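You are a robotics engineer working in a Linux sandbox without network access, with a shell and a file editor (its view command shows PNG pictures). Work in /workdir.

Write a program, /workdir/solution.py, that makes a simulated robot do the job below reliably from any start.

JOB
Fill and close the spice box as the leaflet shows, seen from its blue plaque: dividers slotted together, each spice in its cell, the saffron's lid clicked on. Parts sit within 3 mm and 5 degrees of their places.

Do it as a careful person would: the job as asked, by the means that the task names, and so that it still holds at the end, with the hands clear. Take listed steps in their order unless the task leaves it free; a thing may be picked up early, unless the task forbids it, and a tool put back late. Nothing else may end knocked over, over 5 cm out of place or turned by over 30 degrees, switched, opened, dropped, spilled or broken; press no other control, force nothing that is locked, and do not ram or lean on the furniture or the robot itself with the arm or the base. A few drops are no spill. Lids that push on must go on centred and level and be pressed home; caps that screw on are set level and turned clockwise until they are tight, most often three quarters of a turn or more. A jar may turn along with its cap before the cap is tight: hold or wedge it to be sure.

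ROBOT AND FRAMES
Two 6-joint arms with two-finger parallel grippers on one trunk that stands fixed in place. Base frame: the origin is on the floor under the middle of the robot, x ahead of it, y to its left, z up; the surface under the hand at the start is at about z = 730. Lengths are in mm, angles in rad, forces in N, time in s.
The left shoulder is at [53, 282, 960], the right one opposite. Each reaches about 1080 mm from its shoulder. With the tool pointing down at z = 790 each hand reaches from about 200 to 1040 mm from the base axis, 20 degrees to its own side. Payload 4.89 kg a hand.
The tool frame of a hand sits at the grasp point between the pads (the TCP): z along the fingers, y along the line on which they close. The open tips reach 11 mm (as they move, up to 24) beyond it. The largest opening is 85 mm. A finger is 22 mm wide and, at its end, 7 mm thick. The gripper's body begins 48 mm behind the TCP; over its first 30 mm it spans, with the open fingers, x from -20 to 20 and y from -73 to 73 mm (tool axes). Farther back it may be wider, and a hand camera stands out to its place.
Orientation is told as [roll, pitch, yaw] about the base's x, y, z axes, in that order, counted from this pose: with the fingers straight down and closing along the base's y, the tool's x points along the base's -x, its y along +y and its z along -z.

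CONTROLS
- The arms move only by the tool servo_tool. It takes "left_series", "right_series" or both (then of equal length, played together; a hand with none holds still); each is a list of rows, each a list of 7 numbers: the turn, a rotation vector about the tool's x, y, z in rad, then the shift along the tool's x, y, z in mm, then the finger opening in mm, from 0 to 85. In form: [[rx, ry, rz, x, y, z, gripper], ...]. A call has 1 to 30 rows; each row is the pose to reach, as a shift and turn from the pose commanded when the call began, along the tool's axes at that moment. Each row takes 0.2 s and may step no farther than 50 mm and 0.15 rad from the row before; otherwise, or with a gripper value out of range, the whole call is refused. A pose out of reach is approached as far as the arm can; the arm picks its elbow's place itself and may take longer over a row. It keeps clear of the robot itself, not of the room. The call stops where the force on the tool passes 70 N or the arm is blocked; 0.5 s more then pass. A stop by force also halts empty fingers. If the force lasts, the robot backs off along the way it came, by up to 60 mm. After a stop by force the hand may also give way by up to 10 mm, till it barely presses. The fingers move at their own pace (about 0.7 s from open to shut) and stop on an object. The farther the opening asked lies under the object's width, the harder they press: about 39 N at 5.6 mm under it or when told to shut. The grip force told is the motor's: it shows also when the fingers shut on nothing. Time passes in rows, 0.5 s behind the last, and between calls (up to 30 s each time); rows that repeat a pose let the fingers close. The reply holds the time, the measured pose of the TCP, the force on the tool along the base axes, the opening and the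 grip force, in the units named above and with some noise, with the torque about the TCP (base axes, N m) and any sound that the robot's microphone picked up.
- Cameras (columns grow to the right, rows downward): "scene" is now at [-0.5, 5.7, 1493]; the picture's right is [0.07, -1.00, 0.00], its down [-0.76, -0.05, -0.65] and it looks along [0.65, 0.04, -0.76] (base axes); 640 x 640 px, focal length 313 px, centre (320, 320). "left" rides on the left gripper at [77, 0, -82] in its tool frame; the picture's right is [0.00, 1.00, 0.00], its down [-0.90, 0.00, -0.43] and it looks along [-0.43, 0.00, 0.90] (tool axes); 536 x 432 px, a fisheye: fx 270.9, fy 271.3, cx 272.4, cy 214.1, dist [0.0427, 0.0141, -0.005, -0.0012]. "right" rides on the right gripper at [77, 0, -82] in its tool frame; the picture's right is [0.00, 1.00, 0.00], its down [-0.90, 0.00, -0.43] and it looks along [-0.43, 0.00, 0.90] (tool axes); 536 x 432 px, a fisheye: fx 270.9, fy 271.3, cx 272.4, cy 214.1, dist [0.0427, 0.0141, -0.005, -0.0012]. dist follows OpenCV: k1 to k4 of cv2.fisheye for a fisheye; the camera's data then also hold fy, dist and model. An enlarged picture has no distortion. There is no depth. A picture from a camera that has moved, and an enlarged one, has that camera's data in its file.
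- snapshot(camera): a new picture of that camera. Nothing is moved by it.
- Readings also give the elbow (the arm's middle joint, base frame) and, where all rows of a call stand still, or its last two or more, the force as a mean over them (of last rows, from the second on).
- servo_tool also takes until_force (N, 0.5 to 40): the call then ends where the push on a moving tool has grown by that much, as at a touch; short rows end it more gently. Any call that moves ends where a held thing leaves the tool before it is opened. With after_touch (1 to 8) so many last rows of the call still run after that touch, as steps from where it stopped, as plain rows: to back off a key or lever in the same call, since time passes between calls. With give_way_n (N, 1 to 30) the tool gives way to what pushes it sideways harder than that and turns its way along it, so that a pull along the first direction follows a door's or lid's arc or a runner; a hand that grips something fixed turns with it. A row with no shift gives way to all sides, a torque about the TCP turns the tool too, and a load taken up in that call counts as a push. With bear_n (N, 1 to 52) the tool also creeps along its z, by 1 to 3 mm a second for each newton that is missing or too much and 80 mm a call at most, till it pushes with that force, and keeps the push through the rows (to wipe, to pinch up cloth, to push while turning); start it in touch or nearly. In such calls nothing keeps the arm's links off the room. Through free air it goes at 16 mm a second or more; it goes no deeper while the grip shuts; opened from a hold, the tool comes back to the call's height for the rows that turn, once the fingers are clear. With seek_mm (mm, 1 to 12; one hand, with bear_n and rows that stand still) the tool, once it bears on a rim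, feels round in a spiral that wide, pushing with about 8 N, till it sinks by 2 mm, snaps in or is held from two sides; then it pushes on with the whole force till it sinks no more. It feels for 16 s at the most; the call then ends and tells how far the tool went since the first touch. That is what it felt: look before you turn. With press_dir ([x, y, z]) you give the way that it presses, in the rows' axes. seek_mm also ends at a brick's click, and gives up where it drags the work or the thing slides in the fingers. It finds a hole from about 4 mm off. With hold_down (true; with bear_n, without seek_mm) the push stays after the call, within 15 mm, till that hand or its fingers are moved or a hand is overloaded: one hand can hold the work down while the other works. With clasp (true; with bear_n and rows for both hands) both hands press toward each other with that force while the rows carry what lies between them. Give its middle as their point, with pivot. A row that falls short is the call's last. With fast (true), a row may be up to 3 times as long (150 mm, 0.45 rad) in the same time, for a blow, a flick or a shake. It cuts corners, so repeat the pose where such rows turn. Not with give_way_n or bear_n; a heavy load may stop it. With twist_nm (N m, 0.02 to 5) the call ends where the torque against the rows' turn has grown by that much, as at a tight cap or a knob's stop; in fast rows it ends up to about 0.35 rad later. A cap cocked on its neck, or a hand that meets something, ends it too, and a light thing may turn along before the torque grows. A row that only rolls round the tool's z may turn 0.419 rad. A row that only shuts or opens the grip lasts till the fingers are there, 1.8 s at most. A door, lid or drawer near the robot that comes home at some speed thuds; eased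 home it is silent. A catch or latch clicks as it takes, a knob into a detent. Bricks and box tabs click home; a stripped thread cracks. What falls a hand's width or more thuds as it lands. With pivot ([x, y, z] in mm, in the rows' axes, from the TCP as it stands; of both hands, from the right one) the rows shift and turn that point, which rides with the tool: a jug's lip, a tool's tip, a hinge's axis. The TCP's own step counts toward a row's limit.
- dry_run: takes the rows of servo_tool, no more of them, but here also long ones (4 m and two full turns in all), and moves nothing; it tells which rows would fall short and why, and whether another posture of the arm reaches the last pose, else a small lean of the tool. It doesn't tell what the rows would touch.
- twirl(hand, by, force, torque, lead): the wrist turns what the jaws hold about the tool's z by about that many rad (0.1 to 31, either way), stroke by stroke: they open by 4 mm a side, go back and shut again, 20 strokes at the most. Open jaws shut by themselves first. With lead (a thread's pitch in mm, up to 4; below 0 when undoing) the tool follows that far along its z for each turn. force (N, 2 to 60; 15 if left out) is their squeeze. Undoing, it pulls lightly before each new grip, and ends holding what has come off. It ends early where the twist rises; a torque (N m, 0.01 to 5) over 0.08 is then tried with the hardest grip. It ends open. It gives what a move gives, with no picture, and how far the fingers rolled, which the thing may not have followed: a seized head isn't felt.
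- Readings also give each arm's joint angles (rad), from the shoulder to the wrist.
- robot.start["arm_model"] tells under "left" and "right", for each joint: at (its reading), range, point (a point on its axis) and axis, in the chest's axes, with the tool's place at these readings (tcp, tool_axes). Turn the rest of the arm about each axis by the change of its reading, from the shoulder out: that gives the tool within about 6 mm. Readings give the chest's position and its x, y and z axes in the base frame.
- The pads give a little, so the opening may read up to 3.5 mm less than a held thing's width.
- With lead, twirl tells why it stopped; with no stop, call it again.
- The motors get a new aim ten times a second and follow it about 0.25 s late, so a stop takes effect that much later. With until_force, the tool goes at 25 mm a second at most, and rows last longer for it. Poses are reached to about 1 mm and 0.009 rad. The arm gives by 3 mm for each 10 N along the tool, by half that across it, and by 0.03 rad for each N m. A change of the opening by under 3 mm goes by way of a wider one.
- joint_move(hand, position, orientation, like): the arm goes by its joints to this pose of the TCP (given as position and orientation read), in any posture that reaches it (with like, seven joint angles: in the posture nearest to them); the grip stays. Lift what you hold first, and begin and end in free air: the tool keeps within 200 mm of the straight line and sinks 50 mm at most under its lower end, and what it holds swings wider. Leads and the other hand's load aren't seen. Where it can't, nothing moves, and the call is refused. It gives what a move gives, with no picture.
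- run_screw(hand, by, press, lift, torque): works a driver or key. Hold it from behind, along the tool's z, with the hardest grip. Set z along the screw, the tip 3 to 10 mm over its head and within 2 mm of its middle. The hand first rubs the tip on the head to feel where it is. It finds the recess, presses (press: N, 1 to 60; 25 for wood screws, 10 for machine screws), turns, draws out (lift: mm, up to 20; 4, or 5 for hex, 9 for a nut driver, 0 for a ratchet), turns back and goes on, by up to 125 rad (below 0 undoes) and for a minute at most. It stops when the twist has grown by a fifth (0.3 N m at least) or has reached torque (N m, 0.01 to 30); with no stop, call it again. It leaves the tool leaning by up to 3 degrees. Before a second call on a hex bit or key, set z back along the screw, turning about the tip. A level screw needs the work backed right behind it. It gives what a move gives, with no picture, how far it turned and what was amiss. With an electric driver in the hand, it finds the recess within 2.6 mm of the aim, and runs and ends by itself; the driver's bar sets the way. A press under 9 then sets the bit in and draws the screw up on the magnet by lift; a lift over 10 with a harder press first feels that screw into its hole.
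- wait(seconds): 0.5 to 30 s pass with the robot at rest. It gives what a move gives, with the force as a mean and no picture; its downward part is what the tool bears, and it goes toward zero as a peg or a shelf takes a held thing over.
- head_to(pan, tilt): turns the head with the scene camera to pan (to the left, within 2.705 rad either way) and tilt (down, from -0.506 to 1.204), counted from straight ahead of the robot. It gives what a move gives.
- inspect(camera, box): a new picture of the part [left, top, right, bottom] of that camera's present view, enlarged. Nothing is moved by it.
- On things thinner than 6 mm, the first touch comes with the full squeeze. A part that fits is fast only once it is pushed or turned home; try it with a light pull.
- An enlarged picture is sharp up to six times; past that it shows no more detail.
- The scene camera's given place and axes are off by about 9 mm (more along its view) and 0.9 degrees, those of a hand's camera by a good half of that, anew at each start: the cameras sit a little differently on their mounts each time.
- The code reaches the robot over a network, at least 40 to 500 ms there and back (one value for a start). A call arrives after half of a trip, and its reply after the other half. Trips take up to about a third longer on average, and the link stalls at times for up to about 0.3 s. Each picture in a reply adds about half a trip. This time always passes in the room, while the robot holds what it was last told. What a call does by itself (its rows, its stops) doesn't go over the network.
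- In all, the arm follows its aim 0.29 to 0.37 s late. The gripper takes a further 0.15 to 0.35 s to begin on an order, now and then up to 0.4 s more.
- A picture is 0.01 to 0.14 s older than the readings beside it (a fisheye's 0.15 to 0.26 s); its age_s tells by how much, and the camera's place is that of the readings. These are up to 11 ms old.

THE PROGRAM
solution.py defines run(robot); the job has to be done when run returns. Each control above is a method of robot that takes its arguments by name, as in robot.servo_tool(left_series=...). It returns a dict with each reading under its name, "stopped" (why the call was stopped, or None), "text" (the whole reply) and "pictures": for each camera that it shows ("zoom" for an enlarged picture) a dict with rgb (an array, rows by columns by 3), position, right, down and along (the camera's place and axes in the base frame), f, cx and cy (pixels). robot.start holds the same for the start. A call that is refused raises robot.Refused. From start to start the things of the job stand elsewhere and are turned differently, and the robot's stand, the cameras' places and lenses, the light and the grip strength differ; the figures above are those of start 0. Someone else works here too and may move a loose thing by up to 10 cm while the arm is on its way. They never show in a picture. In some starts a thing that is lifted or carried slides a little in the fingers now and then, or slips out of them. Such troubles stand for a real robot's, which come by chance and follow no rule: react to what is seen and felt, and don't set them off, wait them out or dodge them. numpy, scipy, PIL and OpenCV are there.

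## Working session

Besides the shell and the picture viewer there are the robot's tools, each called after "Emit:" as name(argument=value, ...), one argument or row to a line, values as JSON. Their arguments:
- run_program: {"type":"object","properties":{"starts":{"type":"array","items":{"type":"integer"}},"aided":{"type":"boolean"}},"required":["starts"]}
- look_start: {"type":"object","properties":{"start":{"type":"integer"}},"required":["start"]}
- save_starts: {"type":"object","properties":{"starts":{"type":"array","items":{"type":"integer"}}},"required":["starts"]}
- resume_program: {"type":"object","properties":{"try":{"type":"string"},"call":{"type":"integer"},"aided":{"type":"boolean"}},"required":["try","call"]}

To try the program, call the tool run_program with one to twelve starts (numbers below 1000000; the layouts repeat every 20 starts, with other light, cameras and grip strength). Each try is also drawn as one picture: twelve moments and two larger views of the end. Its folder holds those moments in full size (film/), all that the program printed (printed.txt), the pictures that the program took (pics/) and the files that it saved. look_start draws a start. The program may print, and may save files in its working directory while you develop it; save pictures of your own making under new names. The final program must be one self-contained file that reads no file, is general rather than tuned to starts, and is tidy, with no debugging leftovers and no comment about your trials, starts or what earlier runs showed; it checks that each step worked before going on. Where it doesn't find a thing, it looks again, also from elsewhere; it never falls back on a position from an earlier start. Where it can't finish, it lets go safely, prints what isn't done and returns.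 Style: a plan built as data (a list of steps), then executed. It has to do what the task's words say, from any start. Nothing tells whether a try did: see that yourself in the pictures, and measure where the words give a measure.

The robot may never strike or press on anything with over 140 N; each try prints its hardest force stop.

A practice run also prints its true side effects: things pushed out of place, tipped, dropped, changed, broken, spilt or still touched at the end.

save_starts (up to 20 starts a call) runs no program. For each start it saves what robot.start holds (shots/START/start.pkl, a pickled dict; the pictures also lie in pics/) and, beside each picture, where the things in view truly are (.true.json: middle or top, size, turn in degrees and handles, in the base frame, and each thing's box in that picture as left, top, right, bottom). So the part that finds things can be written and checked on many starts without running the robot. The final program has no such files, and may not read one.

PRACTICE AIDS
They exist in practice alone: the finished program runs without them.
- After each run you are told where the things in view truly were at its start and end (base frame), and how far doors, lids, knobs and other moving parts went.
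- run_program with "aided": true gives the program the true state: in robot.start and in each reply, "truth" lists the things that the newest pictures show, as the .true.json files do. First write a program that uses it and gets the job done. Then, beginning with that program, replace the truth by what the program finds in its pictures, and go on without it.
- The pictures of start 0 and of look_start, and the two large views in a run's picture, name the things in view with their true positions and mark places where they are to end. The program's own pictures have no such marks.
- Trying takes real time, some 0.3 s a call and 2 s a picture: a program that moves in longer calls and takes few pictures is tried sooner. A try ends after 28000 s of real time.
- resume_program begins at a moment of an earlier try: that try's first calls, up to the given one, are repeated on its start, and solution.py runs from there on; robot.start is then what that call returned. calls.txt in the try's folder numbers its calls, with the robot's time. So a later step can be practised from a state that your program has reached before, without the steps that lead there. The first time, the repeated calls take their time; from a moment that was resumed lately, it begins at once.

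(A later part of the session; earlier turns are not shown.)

```bash
cd /workdir && ls && ls src dev && wc -l src/*.py && cat src/e_job.py
```

```text
dev
pics
runs
shots
solution.py
src
start0
tmp
dev:
ba0.py
base.py
build.py
check.py
cupsearch.py
drops.py
fallback_v1.py
final_v4.py
harness.py
leaf.py
lib.py
lidcases.py
mont.py
rect.py
show.py
src_v1
src_v2
src_v3
src_v4
src_v5
t_boxfit.py
t_c.py
t_coarse.py
t_col.py
t_cup1.py
t_cup2.py
t_cup3.py
t_cupcases.py
t_cups.py
t_depth.py
t_disc.py
t_div.py
t_divcol.py
t_fall.py
t_fall2.py
t_finger.py
t_gap.py
t_grips.py
t_hd.py
t_held.py
t_ins.py
t_lid.py
t_lid2.py
t_lid3.py
t_ortho.py
t_ortho2.py
t_plaque.py
t_plaque2.py
t_push.py
t_reach.py
t_rim.py
t_seg.py
t_shades.py
t_slips.py
t_trace.py
x_cupdata.py
x_cupdrop.py
x_cuplive.py
x_drop.py
x_drop2.py
x_dry.py
x_lid.py
x_lid2.py
x_liddata.py

src:
a_head.py
b_view.py
c_find.py
c_loose.py
c_round.py
c_tilted.py
d_hand.py
e_job.py
    80 src/a_head.py
   196 src/b_view.py
   289 src/c_find.py
   320 src/c_loose.py
   171 src/c_round.py
    35 src/c_tilted.py
   223 src/d_hand.py
   939 src/e_job.py
  2253 total
# ---------------------------------------------------------------- knowing where things are

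CLEAR = TABLE + 130.0
NEAR = 450.0  # short of this x the robot's body may be in the arm's way
BACK = 700.0  # the leaflets stand beyond this x
PARKED = {"left": pose((470, 470, 1060), 0.0), "right": pose((470, -450, 1060), 0.0)}
SURVEY_HEIGHT, SURVEY_LIMIT = TABLE + 400.0, 790.0
SURVEY_SHIFTS = ((0, 0), (-50, 70), (-25, -70), (60, 30), (-90, -30))  # other standpoints for each try
SPICE_SPOTS = {
    "left": ((360, 130), (510, 180), (650, 130), (780, 170)),
    "right": ((350, -80), (500, -50), (650, -80), (780, -50), (770, -300), (600, -330), (430, -300))}
CALIBRATION_VIEWS = (  # the camera's shift ahead and its height over the box, the tool's yaw and pitch
    (0, 260, 0.0, 0.3), (0, 230, 1.45, 0.3), (0, 300, 0.7, 0.0), (-85, 250, 0.0, -0.2),
    (0, 190, -0.6, 0.2), (0, 230, -1.45, 0.3))
STANDPOINTS = (  # around a spot: the camera's shift along and across the tool's heading, and the tool's pitch
    (-70, -130, 0.0), (10, -65, 0.2), (-100, 0, 0.0), (10, 65, 0.2), (-70, 130, 0.0))
MOUNT_SPREAD = np.array([6, 6, 6, 0.012, 0.012, 0.012, 3])


class Job:
    """The two hands and all that is known about the parts."""

    def __init__(self, robot):
        self.left, self.right = Hand(robot, "left"), Hand(robot, "right")
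        self.busy = self.right
        self.attempt = 0
        self.box = self.rack = None  # x, y and yaw
        self.lid_home = None  # where the lid lay at first, told like the places
        self.places = {}  # for each part, where the middle of its top last was: x, y, z and yaw
        self.table = []  # places where things have stood on the table
        self.fallen = {}  # for each cup that has fallen over, where its top is thought to point
        self.barred = []  # grips that met something on the way down, as poses
        self.taken = None  # the name of the part in hand, and the pose in which it was gripped

    def use(self, hand):
        if hand is not self.busy:
            park(self.busy)
        self.busy = hand
        return hand

    def in_box(self, ahead, left, z):
        """A place in the box, as told from its plaque."""
        return at_height(self.box, z) + turn(self.box[2] * UP) @ [ahead, left, 0.0]

    def blocks(self, dividers, but=None):
        """The ground, the box with its first so many dividers, the rack, the lid and all known discs but one."""
        lid = self.places["lid"]
        return [GROUND, *box_blocks(self.box), *rack_blocks(self.rack),
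                *(standing(in_grooves(self, slot)) for slot in range(dividers)),
                Block(at_height(lid, TABLE), turn(lid[3] * UP), np.array([LID_HALF, LID_HALF, LID_HIGH])),
                *(disc_block(top, DISCS[name]) for name, top in self.places.items() if name in DISCS and name != but)]

    def room_at(self, point, place, strangers):
        """How far a point is from whatever stands around the part at a place."""
        def from_block(middle, yaw, half):
            local = ((point - at_height(middle, 0.0)) @ turn(yaw * UP))[:2]
            return np.linalg.norm(np.maximum(np.abs(local) - half, 0.0))

        lid, discs = self.places["lid"], [self.places[name] for name in DISCS if name in self.places]
        gaps = [apart(point, other) - CUP_WIDE / 2 for other in discs + strangers if apart(other, place) > 30]
        gaps += [from_block(lid, lid[3], LID_HALF), from_block(self.rack, self.rack[2], (65, DIVIDER_HALF))]
        if apart(place, self.box) > BOX_HALF:
            gaps.append(from_block(self.box, self.box[2], BOX_HALF))
        return min(gaps)


def needed(found, what):
    if found is None:
        raise Trouble(f"{what} is not to be seen")
    return found


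def park(hand):
    lacking = 15 - hand.slack(pose(at_height(hand.aim, TABLE + 250), *hand.aim[3:]))
    if lacking > 0:
        hand.rise(CLEAR)
        hand.move(shifted(hand.aim, *-(1.5 * lacking + 10) * heading(hand.bearing(hand.aim))), rest=0)
    hand.travel(PARKED[hand.side], TABLE + 250, grip=85.0)


def look_from(hand, place, height, yaw=0.0, pitch=0.1, around=None):
    hand.travel(hand.lookout(place, height, yaw, pitch), CLEAR, grip=None if hand.held_width else 85.0)
    return hand.look(around)


def scan(job, hand, spots):
    """Pictures from high over some spots."""
    views = []
    for spot in np.add(spots, SURVEY_SHIFTS[job.attempt % len(SURVEY_SHIFTS)]):
        spot[0] = min(spot[0], SURVEY_LIMIT)
        pitch = np.interp(spot[0], [400, SURVEY_LIMIT], [0.2, 0.0])
        views.append(look_from(job.use(hand), spot, SURVEY_HEIGHT, 0.0, pitch))
    return views


def look_around(job, hand, middle, yaw, radius, over=220):
    """Enlarged pictures from several sides of all that lies within a radius."""
    job.use(hand)
    views, height = [], TABLE + over + 15 * (job.attempt % 3)
    ring = middle + np.array([radius * heading(k * np.pi / 6) for k in range(12)])
    farthest = max(BACK, *(place[0] - 90 for place in (job.lid_home, *job.table)))
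    for along, across, pitch in STANDPOINTS:
        eye = middle + turn(yaw * UP) @ (along, across, 0)
        eye[0] = min(eye[0], farthest)
        while eye[0] < NEAR and not hand.reaches(hand.lookout(eye, height, yaw, pitch)):
            eye[0] += 40
        views.append(look_from(hand, eye, height, yaw, pitch, ring))
    return views


def find_box(job):
    views = scan(job, job.left, ((450, 120), (640, 120)))
    job.box = needed(find_square(views, (600, 90), (300, 250), glass=False), "the box")


def find_plaque(job, hand, views, box):
    """The box with its yaw told from the plaque, which is sought from more sides if it does not show."""
    for shift in ((0, -230), (0, 230), (-180, 0), (230, 0)):
        if face_plaque(views, box) is None:
            views = views + scan(job, hand, [np.clip(box[:2] + shift, (350, -230), (SURVEY_LIMIT, 260))])
    return needed(face_plaque(views, box), "the blue plaque")


def calibrate(job, side):
    """Find how a camera sits on its hand, from several views of the box, and find the plaque."""
    hand = job.use(getattr(job, side))
    if job.attempt:
        job.box = needed(find_square(scan(job, hand, [job.box[:2]]), job.box, 250, glass=False), "the box")
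    views = [look_from(hand, job.box + [ahead, 0, 0], BOX_WALL + height, yaw, pitch)
             for ahead, height, yaw, pitch in CALIBRATION_VIEWS]
    box = needed(find_square(views[:1], job.box, 120), "the box")

    def fit(start, gap, passes, weight):
        def outline(view, values):
            view.set_mount(values[3:])
            return square_outline(view, at_height(values, TABLE), turn(values[2] * UP), BOX_PROFILE, gap)

        return fit_outline(views, outline, start, passes, lambda values: weight * values[3:] / MOUNT_SPREAD)

    values, _ = fit([*box, *hand.mount], 0.0, ((15.0, off_wood, 0.08),) + WOOD_PASSES[:2], 1.0)
    values[:3] = find_plaque(job, hand, views, values[:3])
    values, marks = fit(values, PLAQUE_HALF + 8, WOOD_PASSES[2:], 0.3)
    dbg('calibrate', hand.side, values, [round(support([m]), 2) for m in marks])
    if min(support([mark]) for mark in marks) < 0.55:
        raise Trouble("the views of the box do not agree")
    hand.offset = hand.offset + (hand.mount[6] - values[9]) * UP
    job.box, hand.mount = values[:3], values[3:]


def find_rack_and_lid(job):
    views = scan(job, job.left, ((450, 300), (620, 300), (780, 300)))
    job.rack = needed(find_rack(views, (570, 340), (220, 200)), "the rack")
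    x, y, yaw = needed(find_square(views, (820, 330), 250, glass=True), "the lid")
    job.lid_home = np.array([x, y, TABLE + LID_HIGH, yaw])
    job.places["lid"] = job.lid_home.copy()
    dbg('survey', job.rack, job.places['lid'])


def note_discs(job, views, names, middle, half, lifts=(0.0,)):
    """Seek upright cups or the cap in a region, so much higher than the table; notes them and gives their names."""
    circles, found = {}, set()
    for name, lift in product(names, lifts):
        disc = DISCS[name]
        kind = (TABLE + disc.high + lift, disc.radius)
        if name not in found:
            if kind not in circles:
                circles[kind] = round_places(views, middle, half, *kind)
            top = find_disc(views, circles[kind], disc)
            dbg('noted', name, top)
            if top is not None:
                job.places[name] = np.append(top, 0.0)
                found.add(name)
    return found


def find_spices(job, names=tuple(DISCS)):
    """Look over the whole table; what is missed here is sought again when its turn comes."""
    hands = sorted((job.left, job.right), key=lambda hand: hand is not job.busy)
    views = [view for hand in hands for view in scan(job, hand, SPICE_SPOTS[hand.side])]
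    found = note_discs(job, views, names, (640, -70), (450, 430))
    job.table = job.table or [at_height(place, TABLE) for place in (job.box, job.rack, *job.places.values())]
    return found


def sight_disc(view, guess, disc, reach):
    """A cup or the cap within reach of a guess, from one view; or None."""
    circles = round_places([view], guess, reach, guess[2], disc.radius)
    top = find_disc([view], circles, disc)
    return at_height(top, guess[2]) if top is not None and apart(top, guess) < reach else None


def measure_disc(hand, guess, name):
    """Where exactly a cup or the cap is that should be close below the camera."""
    disc = DISCS[name]
    top = centre_disc(hand.look(cube(guess, [disc.radius + 8, disc.radius + 8, 0])), guess, disc, 7)
    if top is None or not has_shade(disc_shade([hand.look()], top), disc):
        raise Trouble(f"the {name} is not where it should be")
    return top


def sight_box(job, hand, view):
    """Measure the box anew, from higher up if it is not where it was; tells whether it still is there."""
    box = fit_box(view, job.box)
    stayed = box is not None and apart(box, job.box) < 6
    if not stayed:
        views = scan(job, hand, job.box[:2] + [(-90, 0), (0, 0)])
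        rough = needed(find_square(views, job.box, 130), "the box")
        box = needed(fit_box(views[1], find_plaque(job, hand, views, rough)), "the box")
        for place in job.places.values():
            if apart(place, job.box) < BOX_HALF:
                shift = turn((box[2] - job.box[2]) * UP) @ (place[:3] - at_height(job.box, 0.0))
                place[:] = [*(at_height(box, 0.0) + shift), place[3] + box[2] - job.box[2]]
    job.box = box
    return stayed


def look_at_box(job, hand):
    """Measure the box anew from over its middle."""
    for _ in range(3):
        if sight_box(job, hand, look_from(hand, job.box, BOX_WALL + 250, 0.0, 0.15)):
            return
    raise Trouble("the box does not stay in one place")


# ---------------------------------------------------------------- moving the parts

# How a part goes into its place.  depth: how far it goes in; slack: how far short it may seem to stop,
# having slid in the fingers; force and torque: what tells that it has caught; wiggle and swing: the remedy.
Fit = namedtuple("Fit", "depth slack force torque wiggle swing")
DIVIDER_FIT = Fit(DIVIDER_HIGH, 11.0, 1.0, 0.065, 0.7, 0.006)
CUP_FIT = Fit(CUP_HIGH, 12.0, 3.0, np.inf, 1.5, 0.0)
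CAP_FIT = Fit(CAP_HIGH - CAP_OVER, 6.8, 3.0, np.inf, 1.0, 0.0)
LID_FIT = Fit(BOX_TOP - BOX_WALL, 1.8, 2.0, np.inf, 1.0, 0.006)
PUT_BACK = Fit(30.0, 8.0, 2.0, np.inf, 0.8, 0.0)
SLIP_LAG = 70.0  # how far the hand travels on before the loss of a part shows


def met_something(job, grip):
    job.barred.append(grip)
    return Trouble("the hand met something on its way down")


def take(job, name, goal, width, part, axes):
    """Lower the open fingers over a part and grip it; gives how it is held."""
    hand = job.busy
    hand.settle(pose(at_height(goal, hand.aim[2]), *goal[3:]))
    if hand.touch(pose(at_height(hand.aim, goal[2]), *hand.aim[3:]), 4, 4) and hand.at[2] > goal[2] + 2.5:
        raise met_something(job, goal)
    return hold(job, hand, name, width, part, axes)


def hold(job, hand, name, width, part, axes):
    """Shut the fingers on a part; gives its place and axes in the tool's frame."""
    hand.grasp(width)
    job.busy, job.taken = hand, (name, hand.aim)
    tool = tool_axes(*hand.at[3:])
    dbg('held', name, (part - hand.at[:3]) @ tool)
    return (part - hand.at[:3]) @ tool * [1, 0, 1], tool.T @ axes


def tool_for(held, place, yaw):
    """The tool's pose that brings a held part level to a place and a yaw."""
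    tool = turn(yaw * UP) @ held[1].T
    goal = pose_of(place - tool @ held[0], tool)
    goal[3] = yaw + wrap(goal[3] - yaw)
    return goal


def hover(job, goal, z):
    """Measure the box from over its middle, with a part in hand; gives its goal, which follows the box."""
    hand = job.busy
    for _ in range(3):
        carry(hand, pose(at_height(job.box, z), *goal()[3:]))
        if sight_box(job, hand, hand.look()):
            return goal()
    raise Trouble("the box does not stay in one place")


def carry(hand, goal):
    """Move sideways and turn only at the nearer end of the way, clear of what stands at the back."""
    hand.rise(goal[2])
    near, far = sorted((hand.aim, goal), key=lambda end: end[0])
    if far[0] > max(BACK, near[0] + 30):
        hand.move(pose((near[0], far[1], hand.aim[2]), *far[3:]), 25, rest=0)
    hand.move(goal, 25)


def work_in(hand, goal, fit):
    """Lower a held part into its place; where it catches, aim better or wiggle it."""
    start = shifted(goal, z=fit.depth + 10)
    hand.travel(start, hand.aim[2], 15)
    hand.settle(start)
    base = hand.aim

    def down(z, force, step):
        return hand.aim[2] > goal[2] + z and hand.touch(pose(at_height(base, goal[2] + z), *base[3:]), force, step)

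    def hangs():
        """Whether one end of the part rests on something."""
        return abs(hand.torque[1]) > fit.torque

    caught = np.inf
    for attempt in range(8):
        if hand.at[2] < caught - 2 and not (attempt and hangs()):
            down(fit.depth - 4, fit.force, 1) or hangs() or down(6, 4, 2) or down(-6, 4, 1)
< truncated lines 399-718 >
...wn as near to upright as may be; gives where its top points."""
    hand = job.use(hand_near(job, block.middle))
    if hand.slack(pose(at_height(block.middle, CLEAR), 0.0)) < 15:
        hand = job.use(job.left if hand is job.right else job.right)
    leaflets = Block(np.array([max(BACK, block.middle[0]) + 180, 0, TABLE]), np.eye(3), np.array([100, 900, 400]))
    blocks = job.blocks(len(DIVIDERS), name) + [leaflets]
    turnings = sorted(possible_turnings(block, blocks, hand.bearing(block.middle)), key=lambda pair: 8 * sum(
        np.linalg.norm((other - pair[1].goal) * [1, 1, 1, 30, 30, 30]) < 12 for other in job.barred) - pair[0])
    turning = needed(next((turning for _, turning in turnings[:400:8]
                           if hand.reaches(drawn_back(turning.goal, 110), turning.goal)), None), "a way to grip it")
    dbg('turning', name, hand.side, block.middle, block.axes[:, 2], *turning)
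    slide_onto(job, hand, turning.goal, turning.opening)
    job.barred.append(turning.goal)
    held = hold(job, hand, name, turning.width, block.middle, block.axes)
    hand.rise(max(CLEAR, hand.aim[2] + 60), 12)
    goal = landing(job, hand, held, block.half, turning.pitch, blocks)
    dbg('landing', goal)
    carry(hand, pose(at_height(goal, hand.aim[2]), goal[3], hand.aim[4]))
    hand.move(pose(at_height(goal, hand.aim[2]), *goal[3:]), rest=0)
    if not hand.approach(shifted(goal, z=12)):
        raise met_something(job, goal)
    hand.touch(shifted(goal, z=-12), 1.5, 1)
    tool = tool_axes(*goal[3:])
    leave(job, at_height(goal[:3] + tool @ held[0], TABLE + DISCS[name].high))
    hand.move(drawn_back(hand.aim, 60), 10, rest=0)
    hand.rise(CLEAR + 20)
    hand.move(pose(hand.aim, hand.aim[3]), rest=0)
    return tool @ held[1][:, 2] * [1, 1, 0]


def seek_upright(job, name):
    """Look for a standing cup or cap around its last place, then all over; tells whether it is found."""
    last = job.places.get(name, job.box)
    middle = np.array([min(last[0], SURVEY_LIMIT - 50), last[1]])
    views = scan(job, hand_near(job, last), middle + [(-90, 0), (-20, 90), (50, 0), (-20, -90)])
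    outside = [other for other in DISCS if other not in job.places or apart(job.places[other], job.box) > BOX_HALF]
    return name in (note_discs(job, views, [name], last, 200, (0.0, BOX_FLOOR - TABLE))
                    or find_spices(job, {name, *outside}))


def seek_disc(job, name):
    """Find a cup or the cap that is not where it was, and stand it up if it has fallen over."""
    if name not in job.fallen and seek_upright(job, name):
        return
    look_at_box(job, job.use(job.left))
    for _ in range(5):
        block = find_fallen(job, name)
        block = settled(block, BOX_FLOOR if apart(block.middle, job.box) < BOX_HALF else TABLE)
        job.places[name] = np.append(block.middle + block.half[2] * UP, 0.0)
        job.fallen[name] = block.axes[:, 2]
        if block.axes[2, 2] > 0.993:
            del job.fallen[name]
            return
        job.fallen[name] = turn_upward(job, name, block)
    raise Trouble(f"the {name} cannot be stood up")


# ---------------------------------------------------------------- the cups and the lids

def between_cells(job, hand):
    """The yaws that put a hand's fingers in the corners of a cell."""
    yaws = wrap(job.box[2] + np.pi / 4 + np.arange(4) * np.pi / 2)
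    return [yaw for yaw in yaws if abs(yaw - hand.bearing(job.box)) < 1.7]


def choose_grip(job, name, target, strangers):
    """The hand for a cup or the cap, its yaw there and over the box, and the lean that it needs to reach."""
    place, options = job.places[name][:3], []
    spread = 45 if place[2] > BOX_TOP else 62
    barred = [grip[3] for grip in job.barred if apart(grip, place) < 100]
    for yaw in np.arange(-1.6, 1.61, 0.1):
        fingers = place + np.outer([-spread, -30, 30, spread], heading(yaw + np.pi / 2))
        merit = min([job.room_at(finger, place, strangers) for finger in fingers] + [24]) - 3 * abs(yaw)
        if barred:
            camera_outward = np.sin(yaw) * (job.box[1] - place[1]) > 0
            merit += 15 * camera_outward + sum(50 * min(abs(yaw - other), 1.0) for other in barred)
        for hand in (job.left, job.right):
            for lean in np.arange(0.0, -0.51, -0.1):
                ends = [end for end in between_cells(job, hand) if all(
                    hand.slack(pose(at_height(spot, CLEAR), end, lean)) > 15 for spot in (target, job.box))]
                if ends and hand.slack(pose(at_height(place, CLEAR), yaw, lean)) > 15:
                    end = min(ends, key=lambda end: abs(end - yaw))
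                    options.append((merit + 60 * lean + 3 * (hand is job.busy), hand, yaw, end, lean))
                    break
    if not options:
        raise Trouble(f"the {name} is out of reach")
    return max(options, key=lambda option: option[0])[1:]


def grip_disc(job, name, yaw, lean):
    """Grip a cup or the cap where it has just been measured; gives how it is held."""
    disc, top = DISCS[name], job.places[name][:3]
    grip = pose(top - disc.depth * UP - fingertip(disc.wide) * tool_axes(yaw, lean)[:, 2], yaw, lean)
    if not job.busy.approach(shifted(grip, z=disc.depth + 8), disc.wide + 12):
        raise met_something(job, grip)
    return take(job, name, grip, disc.wide, top, turn(yaw * UP))


def pick_disc(job, name, target):
    """Find, grip and lift a cup or the cap; gives how it is held, and its yaw for the box."""
    disc = DISCS[name]

    def come_to(goal):
        job.use(hand).rise(min(goal[2], CLEAR))
        if not hand.approach(goal, 85.0):
            raise met_something(job, pose(guess, yaw))

    for again in range(3):
        if again or name not in job.places or name in job.fallen:
            seek_disc(job, name)
        guess = job.places[name][:3]
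        hand, yaw, _, lean = choose_grip(job, name, target, [])
        come_to(hand.lookout(guess - 60 * heading(yaw), TABLE + 290, yaw, lean))
        view = hand.look()
        top = sight_disc(view, guess, disc, 9)
        if top is not None:
            break
    else:
        raise Trouble(f"the {name} is not to be seen")
    around = round_places([view], top, 100, TABLE + CUP_HIGH, CUP_RIM)
    hand, yaw, end, lean = choose_grip(job, name, target, [place for score, place, _ in around if score > 0.5])
    dbg('pick', name, top, hand.side, yaw, end, lean)
    come_to(pose(at_height(top, max(top[2], TABLE + CUP_HIGH) + 54), yaw, lean))
    job.places[name][:3] = measure_disc(hand, top, name)
    held = grip_disc(job, name, yaw, lean)
    hand.rise(max(CLEAR - CUP_HIGH + disc.high, hand.aim[2] + 45), 15)
    return held, end - job.box[2]


def cell_top(job, name):
    """Where the middle of a cup's top, or of the cap's, belongs."""
    ahead, left = CELLS.get(name, CELLS["saffron"])
    return job.in_box(ahead * CELL, left * CELL, BOX_FLOOR + CUP_HIGH + CAP_OVER * (name == "cap"))


def set_down(job, goal, top):
    """Shift a part that stands in its cell, still held, exactly to its goal, and let go of it."""
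    hand = job.busy
    hand.settle(pose(at_height(goal, hand.at[2] + 1.5), *goal[3:]))
    hand.touch(shifted(hand.aim, z=-4), 2, 1)
    leave(job, top)
    hand.rise(CLEAR - 40)


def fit_cup(job, name):
    held, yaw = pick_disc(job, name, cell_top(job, name))
    hand = job.busy
    goal = hover(job, lambda: tool_for(held, cell_top(job, name), wrap(job.box[2] + yaw)), CLEAR)
    work_in(hand, goal, CUP_FIT)
    set_down(job, goal, cell_top(job, name))
    hand.move(pose(at_height(goal, CLEAR), *goal[3:]), grip=85.0)
    job.places[name][:3] = measure_disc(hand, cell_top(job, name), name)
    dbg('CHECK cup', job.places[name][:3] - cell_top(job, name))


def fit_cap(job):
    held, yaw = pick_disc(job, "cap", cell_top(job, "cap"))
    hand = job.busy
    goal = hover(job, lambda: tool_for(held, cell_top(job, "cap"), wrap(job.box[2] + yaw)), CLEAR - 20)
    hand.move(hand.lookout(job.box - 15 * heading(goal[3]), CLEAR + 80, *goal[3:5]), 25)
    top = measure_disc(hand, cell_top(job, "saffron"), "saffron") + CAP_OVER * UP
    job.left.sounds, job.right.sounds = [], []
    work_in(hand, tool_for(held, top, goal[3]), CAP_FIT)
    hand.touch(shifted(hand.aim, z=-10), 15, 1)
    leave(job, top)
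    hand.rise(CLEAR - 40)
    if hand.slack(pose(at_height(top, CLEAR), goal[3])) < 15:
        hand = job.use(job.left)
    hand.travel(pose(at_height(top, CLEAR - 20), wrap(goal[3], np.pi)), CLEAR - 20, grip=85.0)
    top = job.places["cap"][:3] = measure_disc(hand, top, "cap")
    height = hand.feel(top, 20)
    clicked = any("snap" in sound for sound in job.left.sounds + job.right.sounds)
    dbg('CHECK cap', height - top[2], clicked, top - cell_top(job, 'cap'))
    if abs(height - top[2]) > (4.0 if clicked else 1.8):
        raise Trouble("it has not clicked on")


def centre_cups(job):
    """See that each cup stands in the middle of its cell, and shift those that do not."""
    for allowed in (1.6, 1.9, 2.3, 2.7):
        hand, astray = job.use(job.left), []
        look_at_box(job, hand)
        for name in ["cap" if name == "saffron" else name for name in CELLS]:
            goal, disc = cell_top(job, name), DISCS[name]
            top = centre_disc(hand.look(cube(goal, [35, 35, 0])), goal, disc, 7)
            dbg('CHECK cell', name, None if top is None else top - goal)
            if top is None or apart(top, goal) > allowed:
                astray.append((name, top))
        if not astray:
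            return
        for name, top in astray:
            if top is None and name != "cap":
                fit_cup(job, name)
                break
            job.places[name][:3] = needed(top, "the cap")
            yaw = min(between_cells(job, hand), key=abs)
            hand.travel(pose(at_height(top, CLEAR - 25), yaw), CLEAR - 25)
            held = grip_disc(job, name, yaw, 0.0)
            set_down(job, tool_for(held, cell_top(job, name), yaw), cell_top(job, name))
    raise Trouble("not all cups stand in the middle of their cells")


def seek_lid(job, hand):
    """Find the lid wherever it has fallen; gives the middle of its top and its axes."""
    for spot in (job.places["lid"], job.box, job.lid_home):
        found = LidSearch(look_around(job, hand, at_height(spot, TABLE + 50), 0.0, 190, 325)).find(spot, 160)
        if found is not None:
            return found
    raise Trouble("the lid is not to be seen")


def sight_lid(job, hand):
    """Measure the lid, and note its place; gives the middle of its top and its axes."""
    last = job.places["lid"]
    views = [look_from(hand, last[:3] - [back, 0, 0], last[2] + height, 0.0, pitch)
             for back, height, pitch in ((70, 290, 0.0), (30, 220, 0.1))]
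    share, top, axes = fit_lid(views, last[:3], turn(last[3] * UP))
    rough = find_square(views, last, 130, glass=True) if share < 0.7 else None
    if rough is not None:
        share, top, axes = fit_lid(views, at_height(rough, TABLE + LID_HIGH), turn(rough[2] * UP))
    if share < 0.7:
        top, axes = seek_lid(job, hand)
    yaw = np.arctan2(axes[1, 0], axes[0, 0])
    job.places["lid"] = np.array([*top, wrap(yaw, np.pi / 2)])
    return top, axes @ turn((job.places["lid"][3] - yaw) * UP)


def move_lid(job, place, yaw):
    """Take the lid by its knob, and set it down with the middle of its top at a place."""
    hand = job.use(job.left)
    top, axes = sight_lid(job, hand)
    grip = pose_of(top + (KNOB_HIGH - LID_HIGH + 4) * axes[:, 2], axes @ TOOL_DOWN)
    hand.travel(shifted(grip, z=30), max(CLEAR, grip[2] + 30), grip=48.0)
    held = take(job, "lid", grip, KNOB_WIDE, top, axes)
    high = max(hand.aim[2] + 20, TABLE + 138)
    hand.rise(high, 15)
    carry(hand, pose(at_height(place, high), yaw))
    tool = tool_axes(*hand.at[3:])
    share, top, axes = fit_lid([hand.look()], hand.at[:3] + tool @ held[0], tool @ held[1], in_hand=True)
    if share < 0.6:
        raise Trouble("the lid does not hang as it should")
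    work_in(hand, tool_for(((top - hand.at[:3]) @ tool, tool.T @ axes), place, yaw), LID_FIT)
    leave(job, place, yaw)


def close_box(job):
    hand = job.use(job.left)
    if job.attempt:
        lies_on_box = sight_lid(job, hand)[0][2] > TABLE + LID_HIGH + 15
        if lies_on_box:
            move_lid(job, job.lid_home[:3], wrap(job.lid_home[3], np.pi / 2))
        centre_cups(job)
    look_at_box(job, hand)
    closed = at_height(job.box, BOX_WALL + LID_HIGH)
    move_lid(job, closed, wrap(job.box[2], np.pi / 2))
    knob = closed + (KNOB_HIGH - LID_HIGH) * UP
    height = hand.feel(knob, 8)
    sight_lid(job, hand)
    dbg('CHECK lid', height - knob[2], job.places['lid'] - [*closed, wrap(job.box[2], np.pi / 2)])
    if abs(height - knob[2]) > 2.0:
        raise Trouble("it does not sit down on the box")


# ---------------------------------------------------------------- the plan

CELLS = {  # in the leaflet's order; each cell is told from the plaque as (ahead, left)
    "sumac": (1, -1), "rose": (1, 0), "nigella": (1, 1),
    "salt": (0, -1), "saffron": (0, 0), "cardamom": (0, 1),
    "cumin": (-1, -1), "chilli": (-1, 0), "turmeric": (-1, 1)}

ATTEMPTS = 7
Step = namedtuple("Step", "name action arguments", defaults=[()])
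PLAN = [
    Step("find the box", find_box),
    Step("align the right camera", calibrate, ["right"]),
    Step("align the left camera", calibrate, ["left"]),
    Step("find the rack and the lid", find_rack_and_lid),
    *(Step(f"fit the {name}", fit_divider, [slot]) for slot, name in enumerate(DIVIDERS)),
    Step("find the spices", find_spices),
    *(Step(f"put the {name} in its cell", fit_cup, [name]) for name in CELLS),
    Step("click the saffron's lid on", fit_cap),
    Step("centre the cups", centre_cups),
    Step("close the box", close_box),
]


def carry_out(job, step):
    """Try a step until it has worked, whatever stopped it before; tells whether it has."""
    job.barred = []
    for job.attempt in range(ATTEMPTS):
        dbg('STEP', step.name, job.attempt)
        try:
            step.action(job, *step.arguments)
            return True
        except Exception as trouble:
            print(f"{step.name}: {trouble}")
            dbg('TROUBLE', trouble, '' if isinstance(trouble, Trouble) else 'CRASH ' + __import__('traceback').format_exc())
        try:
            let_go(job)
        except Exception as trouble:
            print(f"  letting go: {trouble}")
            dbg('TROUBLE', trouble, '' if isinstance(trouble, Trouble) else 'CRASH ' + __import__('traceback').format_exc())
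    return False


def run(robot):
    job = Job(robot)
    steps = list(PLAN)
    while steps and carry_out(job, steps[0]):
        steps.pop(0)
    try:
        park(job.busy)
    except (Trouble, robot.Refused) as trouble:
        print(f"parking: {trouble}")
    print("Not done: " + "; ".join(step.name for step in steps) if steps else "The box is filled and closed.")
```

```bash
cd /workdir && cat dev/build.py && cat src/a_head.py && cat src/d_hand.py
```

```text
import sys,glob,re
src='\n\n\n'.join(open(f).read().strip('\n') for f in sorted(glob.glob('/workdir/src/*.py')))+'\n'
if len(sys.argv)>1 and sys.argv[1]=='final':
    src=''.join(l for l in src.splitlines(True) if not l.lstrip().startswith('dbg('))
else:
    src+=open('/workdir/dev/harness.py').read()
    for f in sys.argv[1:]: src+=open(f).read()
compile(src,'solution.py','exec')
open('/workdir/solution.py','w').write(src)
"""Fill and close the masala box with two arms, guided by the hand cameras and by touch.

Lengths are in mm, angles in rad, forces in N.  The left hand fits the dividers and the box's lid;
each cup, and the saffron's lid (the cap), is taken by the hand that has more room for it.
PLAN, at the end, lists the steps.  Each step checks its own result, and is tried again from a
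fresh look if a part was moved, has slipped or did not go in.
"""
from collections import namedtuple
from itertools import combinations, product

import cv2
import numpy as np
from scipy.ndimage import gaussian_filter1d, map_coordinates, maximum_filter, uniform_filter1d
from scipy.optimize import least_squares
from scipy.spatial.transform import Rotation

# ---------------------------------------------------------------- the parts

TABLE = 730.0
BOX_HALF, BOX_WALL = 99.3, TABLE + 30.7
LIP_HALF, BOX_TOP = 93.7, TABLE + 37.0
BOX_INSIDE, BOX_FLOOR = 86.5, TABLE + 7.0
PLAQUE_HALF = 26.0
GROOVE, CELL = 29.4, 59.1
DIVIDER_HALF, DIVIDER_THICK, DIVIDER_HIGH = 89.6, 5.0, 30.0
RACK_TOP, RACK_PITCH = TABLE + 35.0, 30.0
CUP_WIDE, CUP_RIM, CUP_HIGH = 48.6, 23.7, 46.0
CAP_RADIUS, CAP_HIGH, CAP_OVER = 27.0, 12.0, 3.0
LID_HALF, LID_HIGH, KNOB_HIGH, KNOB_WIDE = 99.3, 38.8, 62.0, 26.5

# ---------------------------------------------------------------- geometry

UP = np.array([0.0, 0.0, 1.0])
TOOL_DOWN = np.diag([-1.0, 1.0, -1.0])
CAMERA_AT = np.array([77.0, 0.0, -82.0])
CAMERA_AXES = Rotation.from_matrix(
    np.array([[0, 1, 0], [-0.9022, 0, -0.4314], [-0.4314, 0, 0.9022]]).T).as_matrix()


def turn(vector):
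    return Rotation.from_rotvec(vector).as_matrix()


def turn_vector(matrix):
    return Rotation.from_matrix(matrix).as_rotvec()


def tool_axes(yaw, pitch=0.0, roll=0.0):
    return Rotation.from_euler("xyz", [roll, pitch, yaw]).as_matrix() @ TOOL_DOWN


def heading(angle):
    return np.array([np.cos(angle), np.sin(angle), 0.0])


def wrap(angle, period=2 * np.pi):
    return (angle + period / 2) % period - period / 2


def at_height(place, z):
    return np.array([place[0], place[1], z])


def apart(a, b):
    return float(np.hypot(a[0] - b[0], a[1] - b[1]))


def unit(vectors):
    return vectors / np.maximum(np.linalg.norm(vectors, axis=-1, keepdims=True), 1e-9)


def ramp(value, zero, one):
    return np.clip((value - zero) / (one - zero), 0.0, 1.0)


def fingertip(opening):
    """How far the fingertips reach beyond the TCP."""
    return float(np.interp(opening, [0, 25, 50, 62, 72, 85], [24.2, 23.8, 21.0, 18.6, 15.8, 11.0]))


# ---------------------------------------------------------------- the hands

ARM_LENGTH, WRIST_LINK, WRIST_ASIDE, TOOL_LENGTH = 817.0, 100.0, 134.0, 242.0


class Trouble(Exception):
    """A step did not come out as it should."""


def pose(place, yaw, pitch=0.0, roll=0.0):
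    return np.array([*place[:3], yaw, pitch, roll], float)


def pose_of(place, axes):
    return pose(place, *Rotation.from_matrix(axes @ TOOL_DOWN).as_euler("xyz")[::-1])


def drawn_back(start, distance):
    """A pose that lies so far back along the fingers."""
    return shifted(start, *-distance * tool_axes(*start[3:])[:, 2])


def shifted(start, x=0.0, y=0.0, z=0.0):
    return start + [x, y, z, 0, 0, 0]


class Hand:
    """One arm.  A pose is (x, y, z, yaw, pitch, roll), in the frame that its camera measures in."""

    def __init__(self, robot, side):
        self.robot, self.side = robot, side
        self.lens = robot.start["pictures"][side]
        self.shoulder = np.add(robot.start["chest position"], robot.start["arm_model"][side]["point"][0])
        self.mount, self.offset = np.zeros(7), np.zeros(3)
        self.held_width, self.sounds = 0.0, []
        self.note(robot.start)
        self.ordered, self.grip = self.reading.copy(), min(self.opening, 85.0)

    def note(self, reply):
        self.reply = reply
        self.reading = np.array([*reply[f"{self.side}_position"], *reply[f"{self.side}_orientation"][::-1]])
        self.opening = reply[f"{self.side}_width"]
        self.torque = reply[f"{self.side}_wrist_torque"] @ tool_axes(*self.reading[3:])
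        self.sounds.append(str(reply.get("heard")))

    @property
    def at(self):
        return shifted(self.reading, *self.offset)

    @property
    def aim(self):
        return shifted(self.ordered, *self.offset)

    def bearing(self, place):
        """The heading from the shoulder to a place."""
        return float(np.arctan2(place[1] - self.shoulder[1], place[0] - self.shoulder[0]))

    def slack(self, goal):
        """How much farther the arm could stretch at a pose."""
        fingers = tool_axes(*goal[3:])[:, 2]
        wrist = goal[:3] - TOOL_LENGTH * fingers
        skew = np.arcsin(min(WRIST_ASIDE / apart(wrist, self.shoulder), 1.0))
        plane = self.bearing(wrist) + np.sign(self.shoulder[1]) * skew
        joint = wrist - WRIST_LINK * unit(np.cross(fingers, heading(plane + np.pi / 2))) - self.shoulder
        return ARM_LENGTH - float(np.hypot(joint @ heading(plane), joint[2]))

    def lookout(self, place, height, yaw, pitch):
        """The pose that puts the camera at a height over a place, or as near to that as it reaches."""
        for back in range(0, 600, 15):
            lean = min(pitch, 0.3 - np.arctan2(back, height - TABLE))
            eye = at_height(place, height) - back * heading(self.bearing(place))
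            goal = pose(eye - tool_axes(yaw, lean) @ CAMERA_AT, yaw, lean)
            if self.slack(goal) > 15:
                break
        return goal

    def series(self, poses):
        """The argument of a call that leads through some poses."""
        start = self.aim
        axes = tool_axes(*start[3:])
        rows = [[*turn_vector(axes.T @ tool_axes(*step[3:])), *(step[:3] - start[:3]) @ axes, self.grip]
                for step in poses]
        return {f"{self.side}_series": np.array(rows).tolist()}

    def reaches(self, first, *others):
        """Whether the arm could go through some poses, from where it is."""
        return "short" not in self.robot.dry_run(**self.series([*np.linspace(self.aim, first, 5)[1:], *others]))["text"]

    def play(self, poses, grip=None, **options):
        """Run through poses, one to a row; gives why the call was stopped, or None."""
        self.grip = self.grip if grip is None else grip
        path = np.array([self.ordered] + [shifted(step, *-self.offset) for step in poses])
        self.note(self.robot.servo_tool(**self.series(poses), **options))
        stopped = self.reply["stopped"]
        self.ordered = path[-1]
        if stopped:
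            fine = np.linspace(path[:-1], path[1:], 21).reshape(-1, 6)
            self.ordered = fine[np.linalg.norm((fine - self.reading) * [1, 1, 1, 100, 100, 100], axis=1).argmin()]
        elif "bear_n" in options:
            self.ordered = self.ordered.copy()
            self.ordered[2] = self.reading[2]
        slipped = "left the tool" in (stopped or "") or self.opening < self.held_width / 2
        if slipped or np.linalg.norm((self.ordered - self.reading) * [1, 1, 1, 100, 100, 100]) > 6:
            self.ordered = self.reading.copy()
        dbg('   play', self.side, len(poses), options, stopped and (stopped[:17] + ' touch' if 'as much as' in stopped else stopped), self.at, round(self.reply[self.side + '_contact_force'][2], 1), round(self.torque[1], 2), self.opening, sound(self.reply))
        if slipped:
            self.held_width = 0.0
            raise Trouble("the part slipped out of the fingers")
        return stopped

    def line(self, goal, step, grip=None, rest=3, **options):
        """Go straight to a pose in rows of at most step mm, then rest; gives why it stopped, or None."""
        start = self.aim
        count = max(np.linalg.norm(goal[:3] - start[:3]) / step, np.linalg.norm(goal[3:] - start[3:]) / 0.13)
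        shares = np.linspace(0, 1, int(count) + 2)[1:]
        if step > 10 and len(shares) > 1:
            shares = np.concatenate([[shares[0] / 3], shares[:-1], [1 - shares[0] / 3, 1.0]])
        poses = [start + share * (goal - start) for share in shares] + [goal] * rest
        size = 30 if np.abs(goal[3:] - start[3:]).sum() < 2.8 else 20
        for first in range(0, len(poses), size):
            stopped = self.play(poses[first:first + size], grip, **options)
            if stopped:
                return stopped
        return None

    def move(self, goal, step=40.0, grip=None, rest=3):
        """Go through free air to a pose."""
        for _ in range(2):
            stopped = self.line(goal, step, grip, rest)
            if not stopped and np.linalg.norm(self.at[:3] - goal[:3]) < 8:
                return
            if stopped or np.linalg.norm(self.reply[f"{self.side}_contact_force"]) > 12:
                break
        raise Trouble(f"the {self.side} hand did not get to its place ({stopped})")

    def settle(self, goal):
        """Take out the small error that a move leaves."""
        for _ in range(2):
            error = goal - self.at
            if np.abs(error * [1, 1, 0.3, 110, 60, 60]).max() < 0.65:
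                break
            self.play([self.aim + 0.8 * error] * 3)

    def touch(self, goal, force, step):
        """Go towards a pose until something pushes back; tells whether it did."""
        stopped = self.line(goal, step, rest=0, until_force=force)
        if stopped and "as much as was asked" not in stopped:
            raise Trouble(f"the {self.side} hand was stopped ({stopped})")
        return bool(stopped)

    def rise(self, z, step=25.0):
        if self.aim[2] < z - 2:
            self.move(pose(at_height(self.aim, z), *self.aim[3:]), step, rest=0)

    def travel(self, goal, clear, step=40.0, grip=None):
        """Go to a pose, crossing over at no less than the clear height."""
        self.rise(clear)
        if goal[2] < clear - 2:
            self.move(pose(at_height(goal, clear), *goal[3:]), step, grip, rest=0)
        self.move(goal, step, grip)

    def approach(self, goal, grip=None):
        """Go straight to a pose, feeling the way over the last stretch; tells whether it got there."""
        way = goal - self.aim
        share = 1.0 - 130.0 / max(np.linalg.norm(way[:3]), 1.0)
        if share > 0.1 or np.abs(way[3:]).max() > 0.2 or grip not in (None, self.grip):
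            self.move(pose(self.aim[:3] + max(share, 0.0) * way[:3], *goal[3:]), grip=grip, rest=0)
        if self.touch(goal, 4, 5):
            return False
        self.move(goal, 5, rest=1)
        return True

    def set_grip(self, opening):
        self.held_width = 0.0
        self.play([self.aim] * 5, opening)

    def grasp(self, width):
        """Shut the fingers on a part of this width."""
        self.set_grip(0.0)
        if abs(self.opening - width) > min(3.5, width / 2):
            raise Trouble(f"the fingers shut to {self.opening:.0f} mm, not {width:.0f} mm")
        self.held_width = self.opening

    def release(self):
        self.set_grip(min(self.opening + 11.0, 85.0))

    def feel(self, top, force):
        """Press on a spot from above with the shut fingertips; gives its height."""
        over = pose(top + (fingertip(0.0) + 16) * UP, self.aim[3])
        self.travel(over, over[2], 20)
        self.set_grip(0.0)
        met = self.touch(shifted(over, z=-23), 3, 1)
        if met and self.at[2] < over[2] - 11:
            self.touch(shifted(self.aim, z=-4 - 0.3 * force), force - 3, 1)
        height = self.at[2] - fingertip(0.0)
        self.rise(over[2])
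        return height

    def look(self, around=None):
        """A picture: the whole view, or the part that holds the given points, enlarged."""
        if around is None:
            picture = self.robot.snapshot(camera=self.side)["pictures"][self.side]
        else:
            axes = tool_axes(*self.reading[3:])
            right, down, along = (axes @ CAMERA_AXES).T
            blind = View({**self.lens, "position": self.reading[:3] + axes @ CAMERA_AT,
                          "right": right, "down": down, "along": along}, self.opening, self.mount)
            pixels = blind.project(np.reshape(around, (-1, 3)))
            size = np.array(self.lens["rgb"].shape[1::-1])
            low = np.clip(pixels.min(0) - 8, 0, size - 60)
            high = np.clip(pixels.max(0) + 8, low + 50, size - 1)
            picture = self.robot.inspect(camera=self.side, box=[int(v) for v in (*low, *high)])["pictures"]["zoom"]
        view = View(picture, self.opening, self.mount)
        gap = view.tool_at - self.reading[:3] - self.offset
        if np.linalg.norm(gap) < 3:
            self.offset = self.offset + 0.25 * gap
        return view


def cube(middle, half):
    return np.asarray(middle[:3]) + np.array(np.meshgrid(*[[-1, 1]] * 3)).T.reshape(-1, 3) * half
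```

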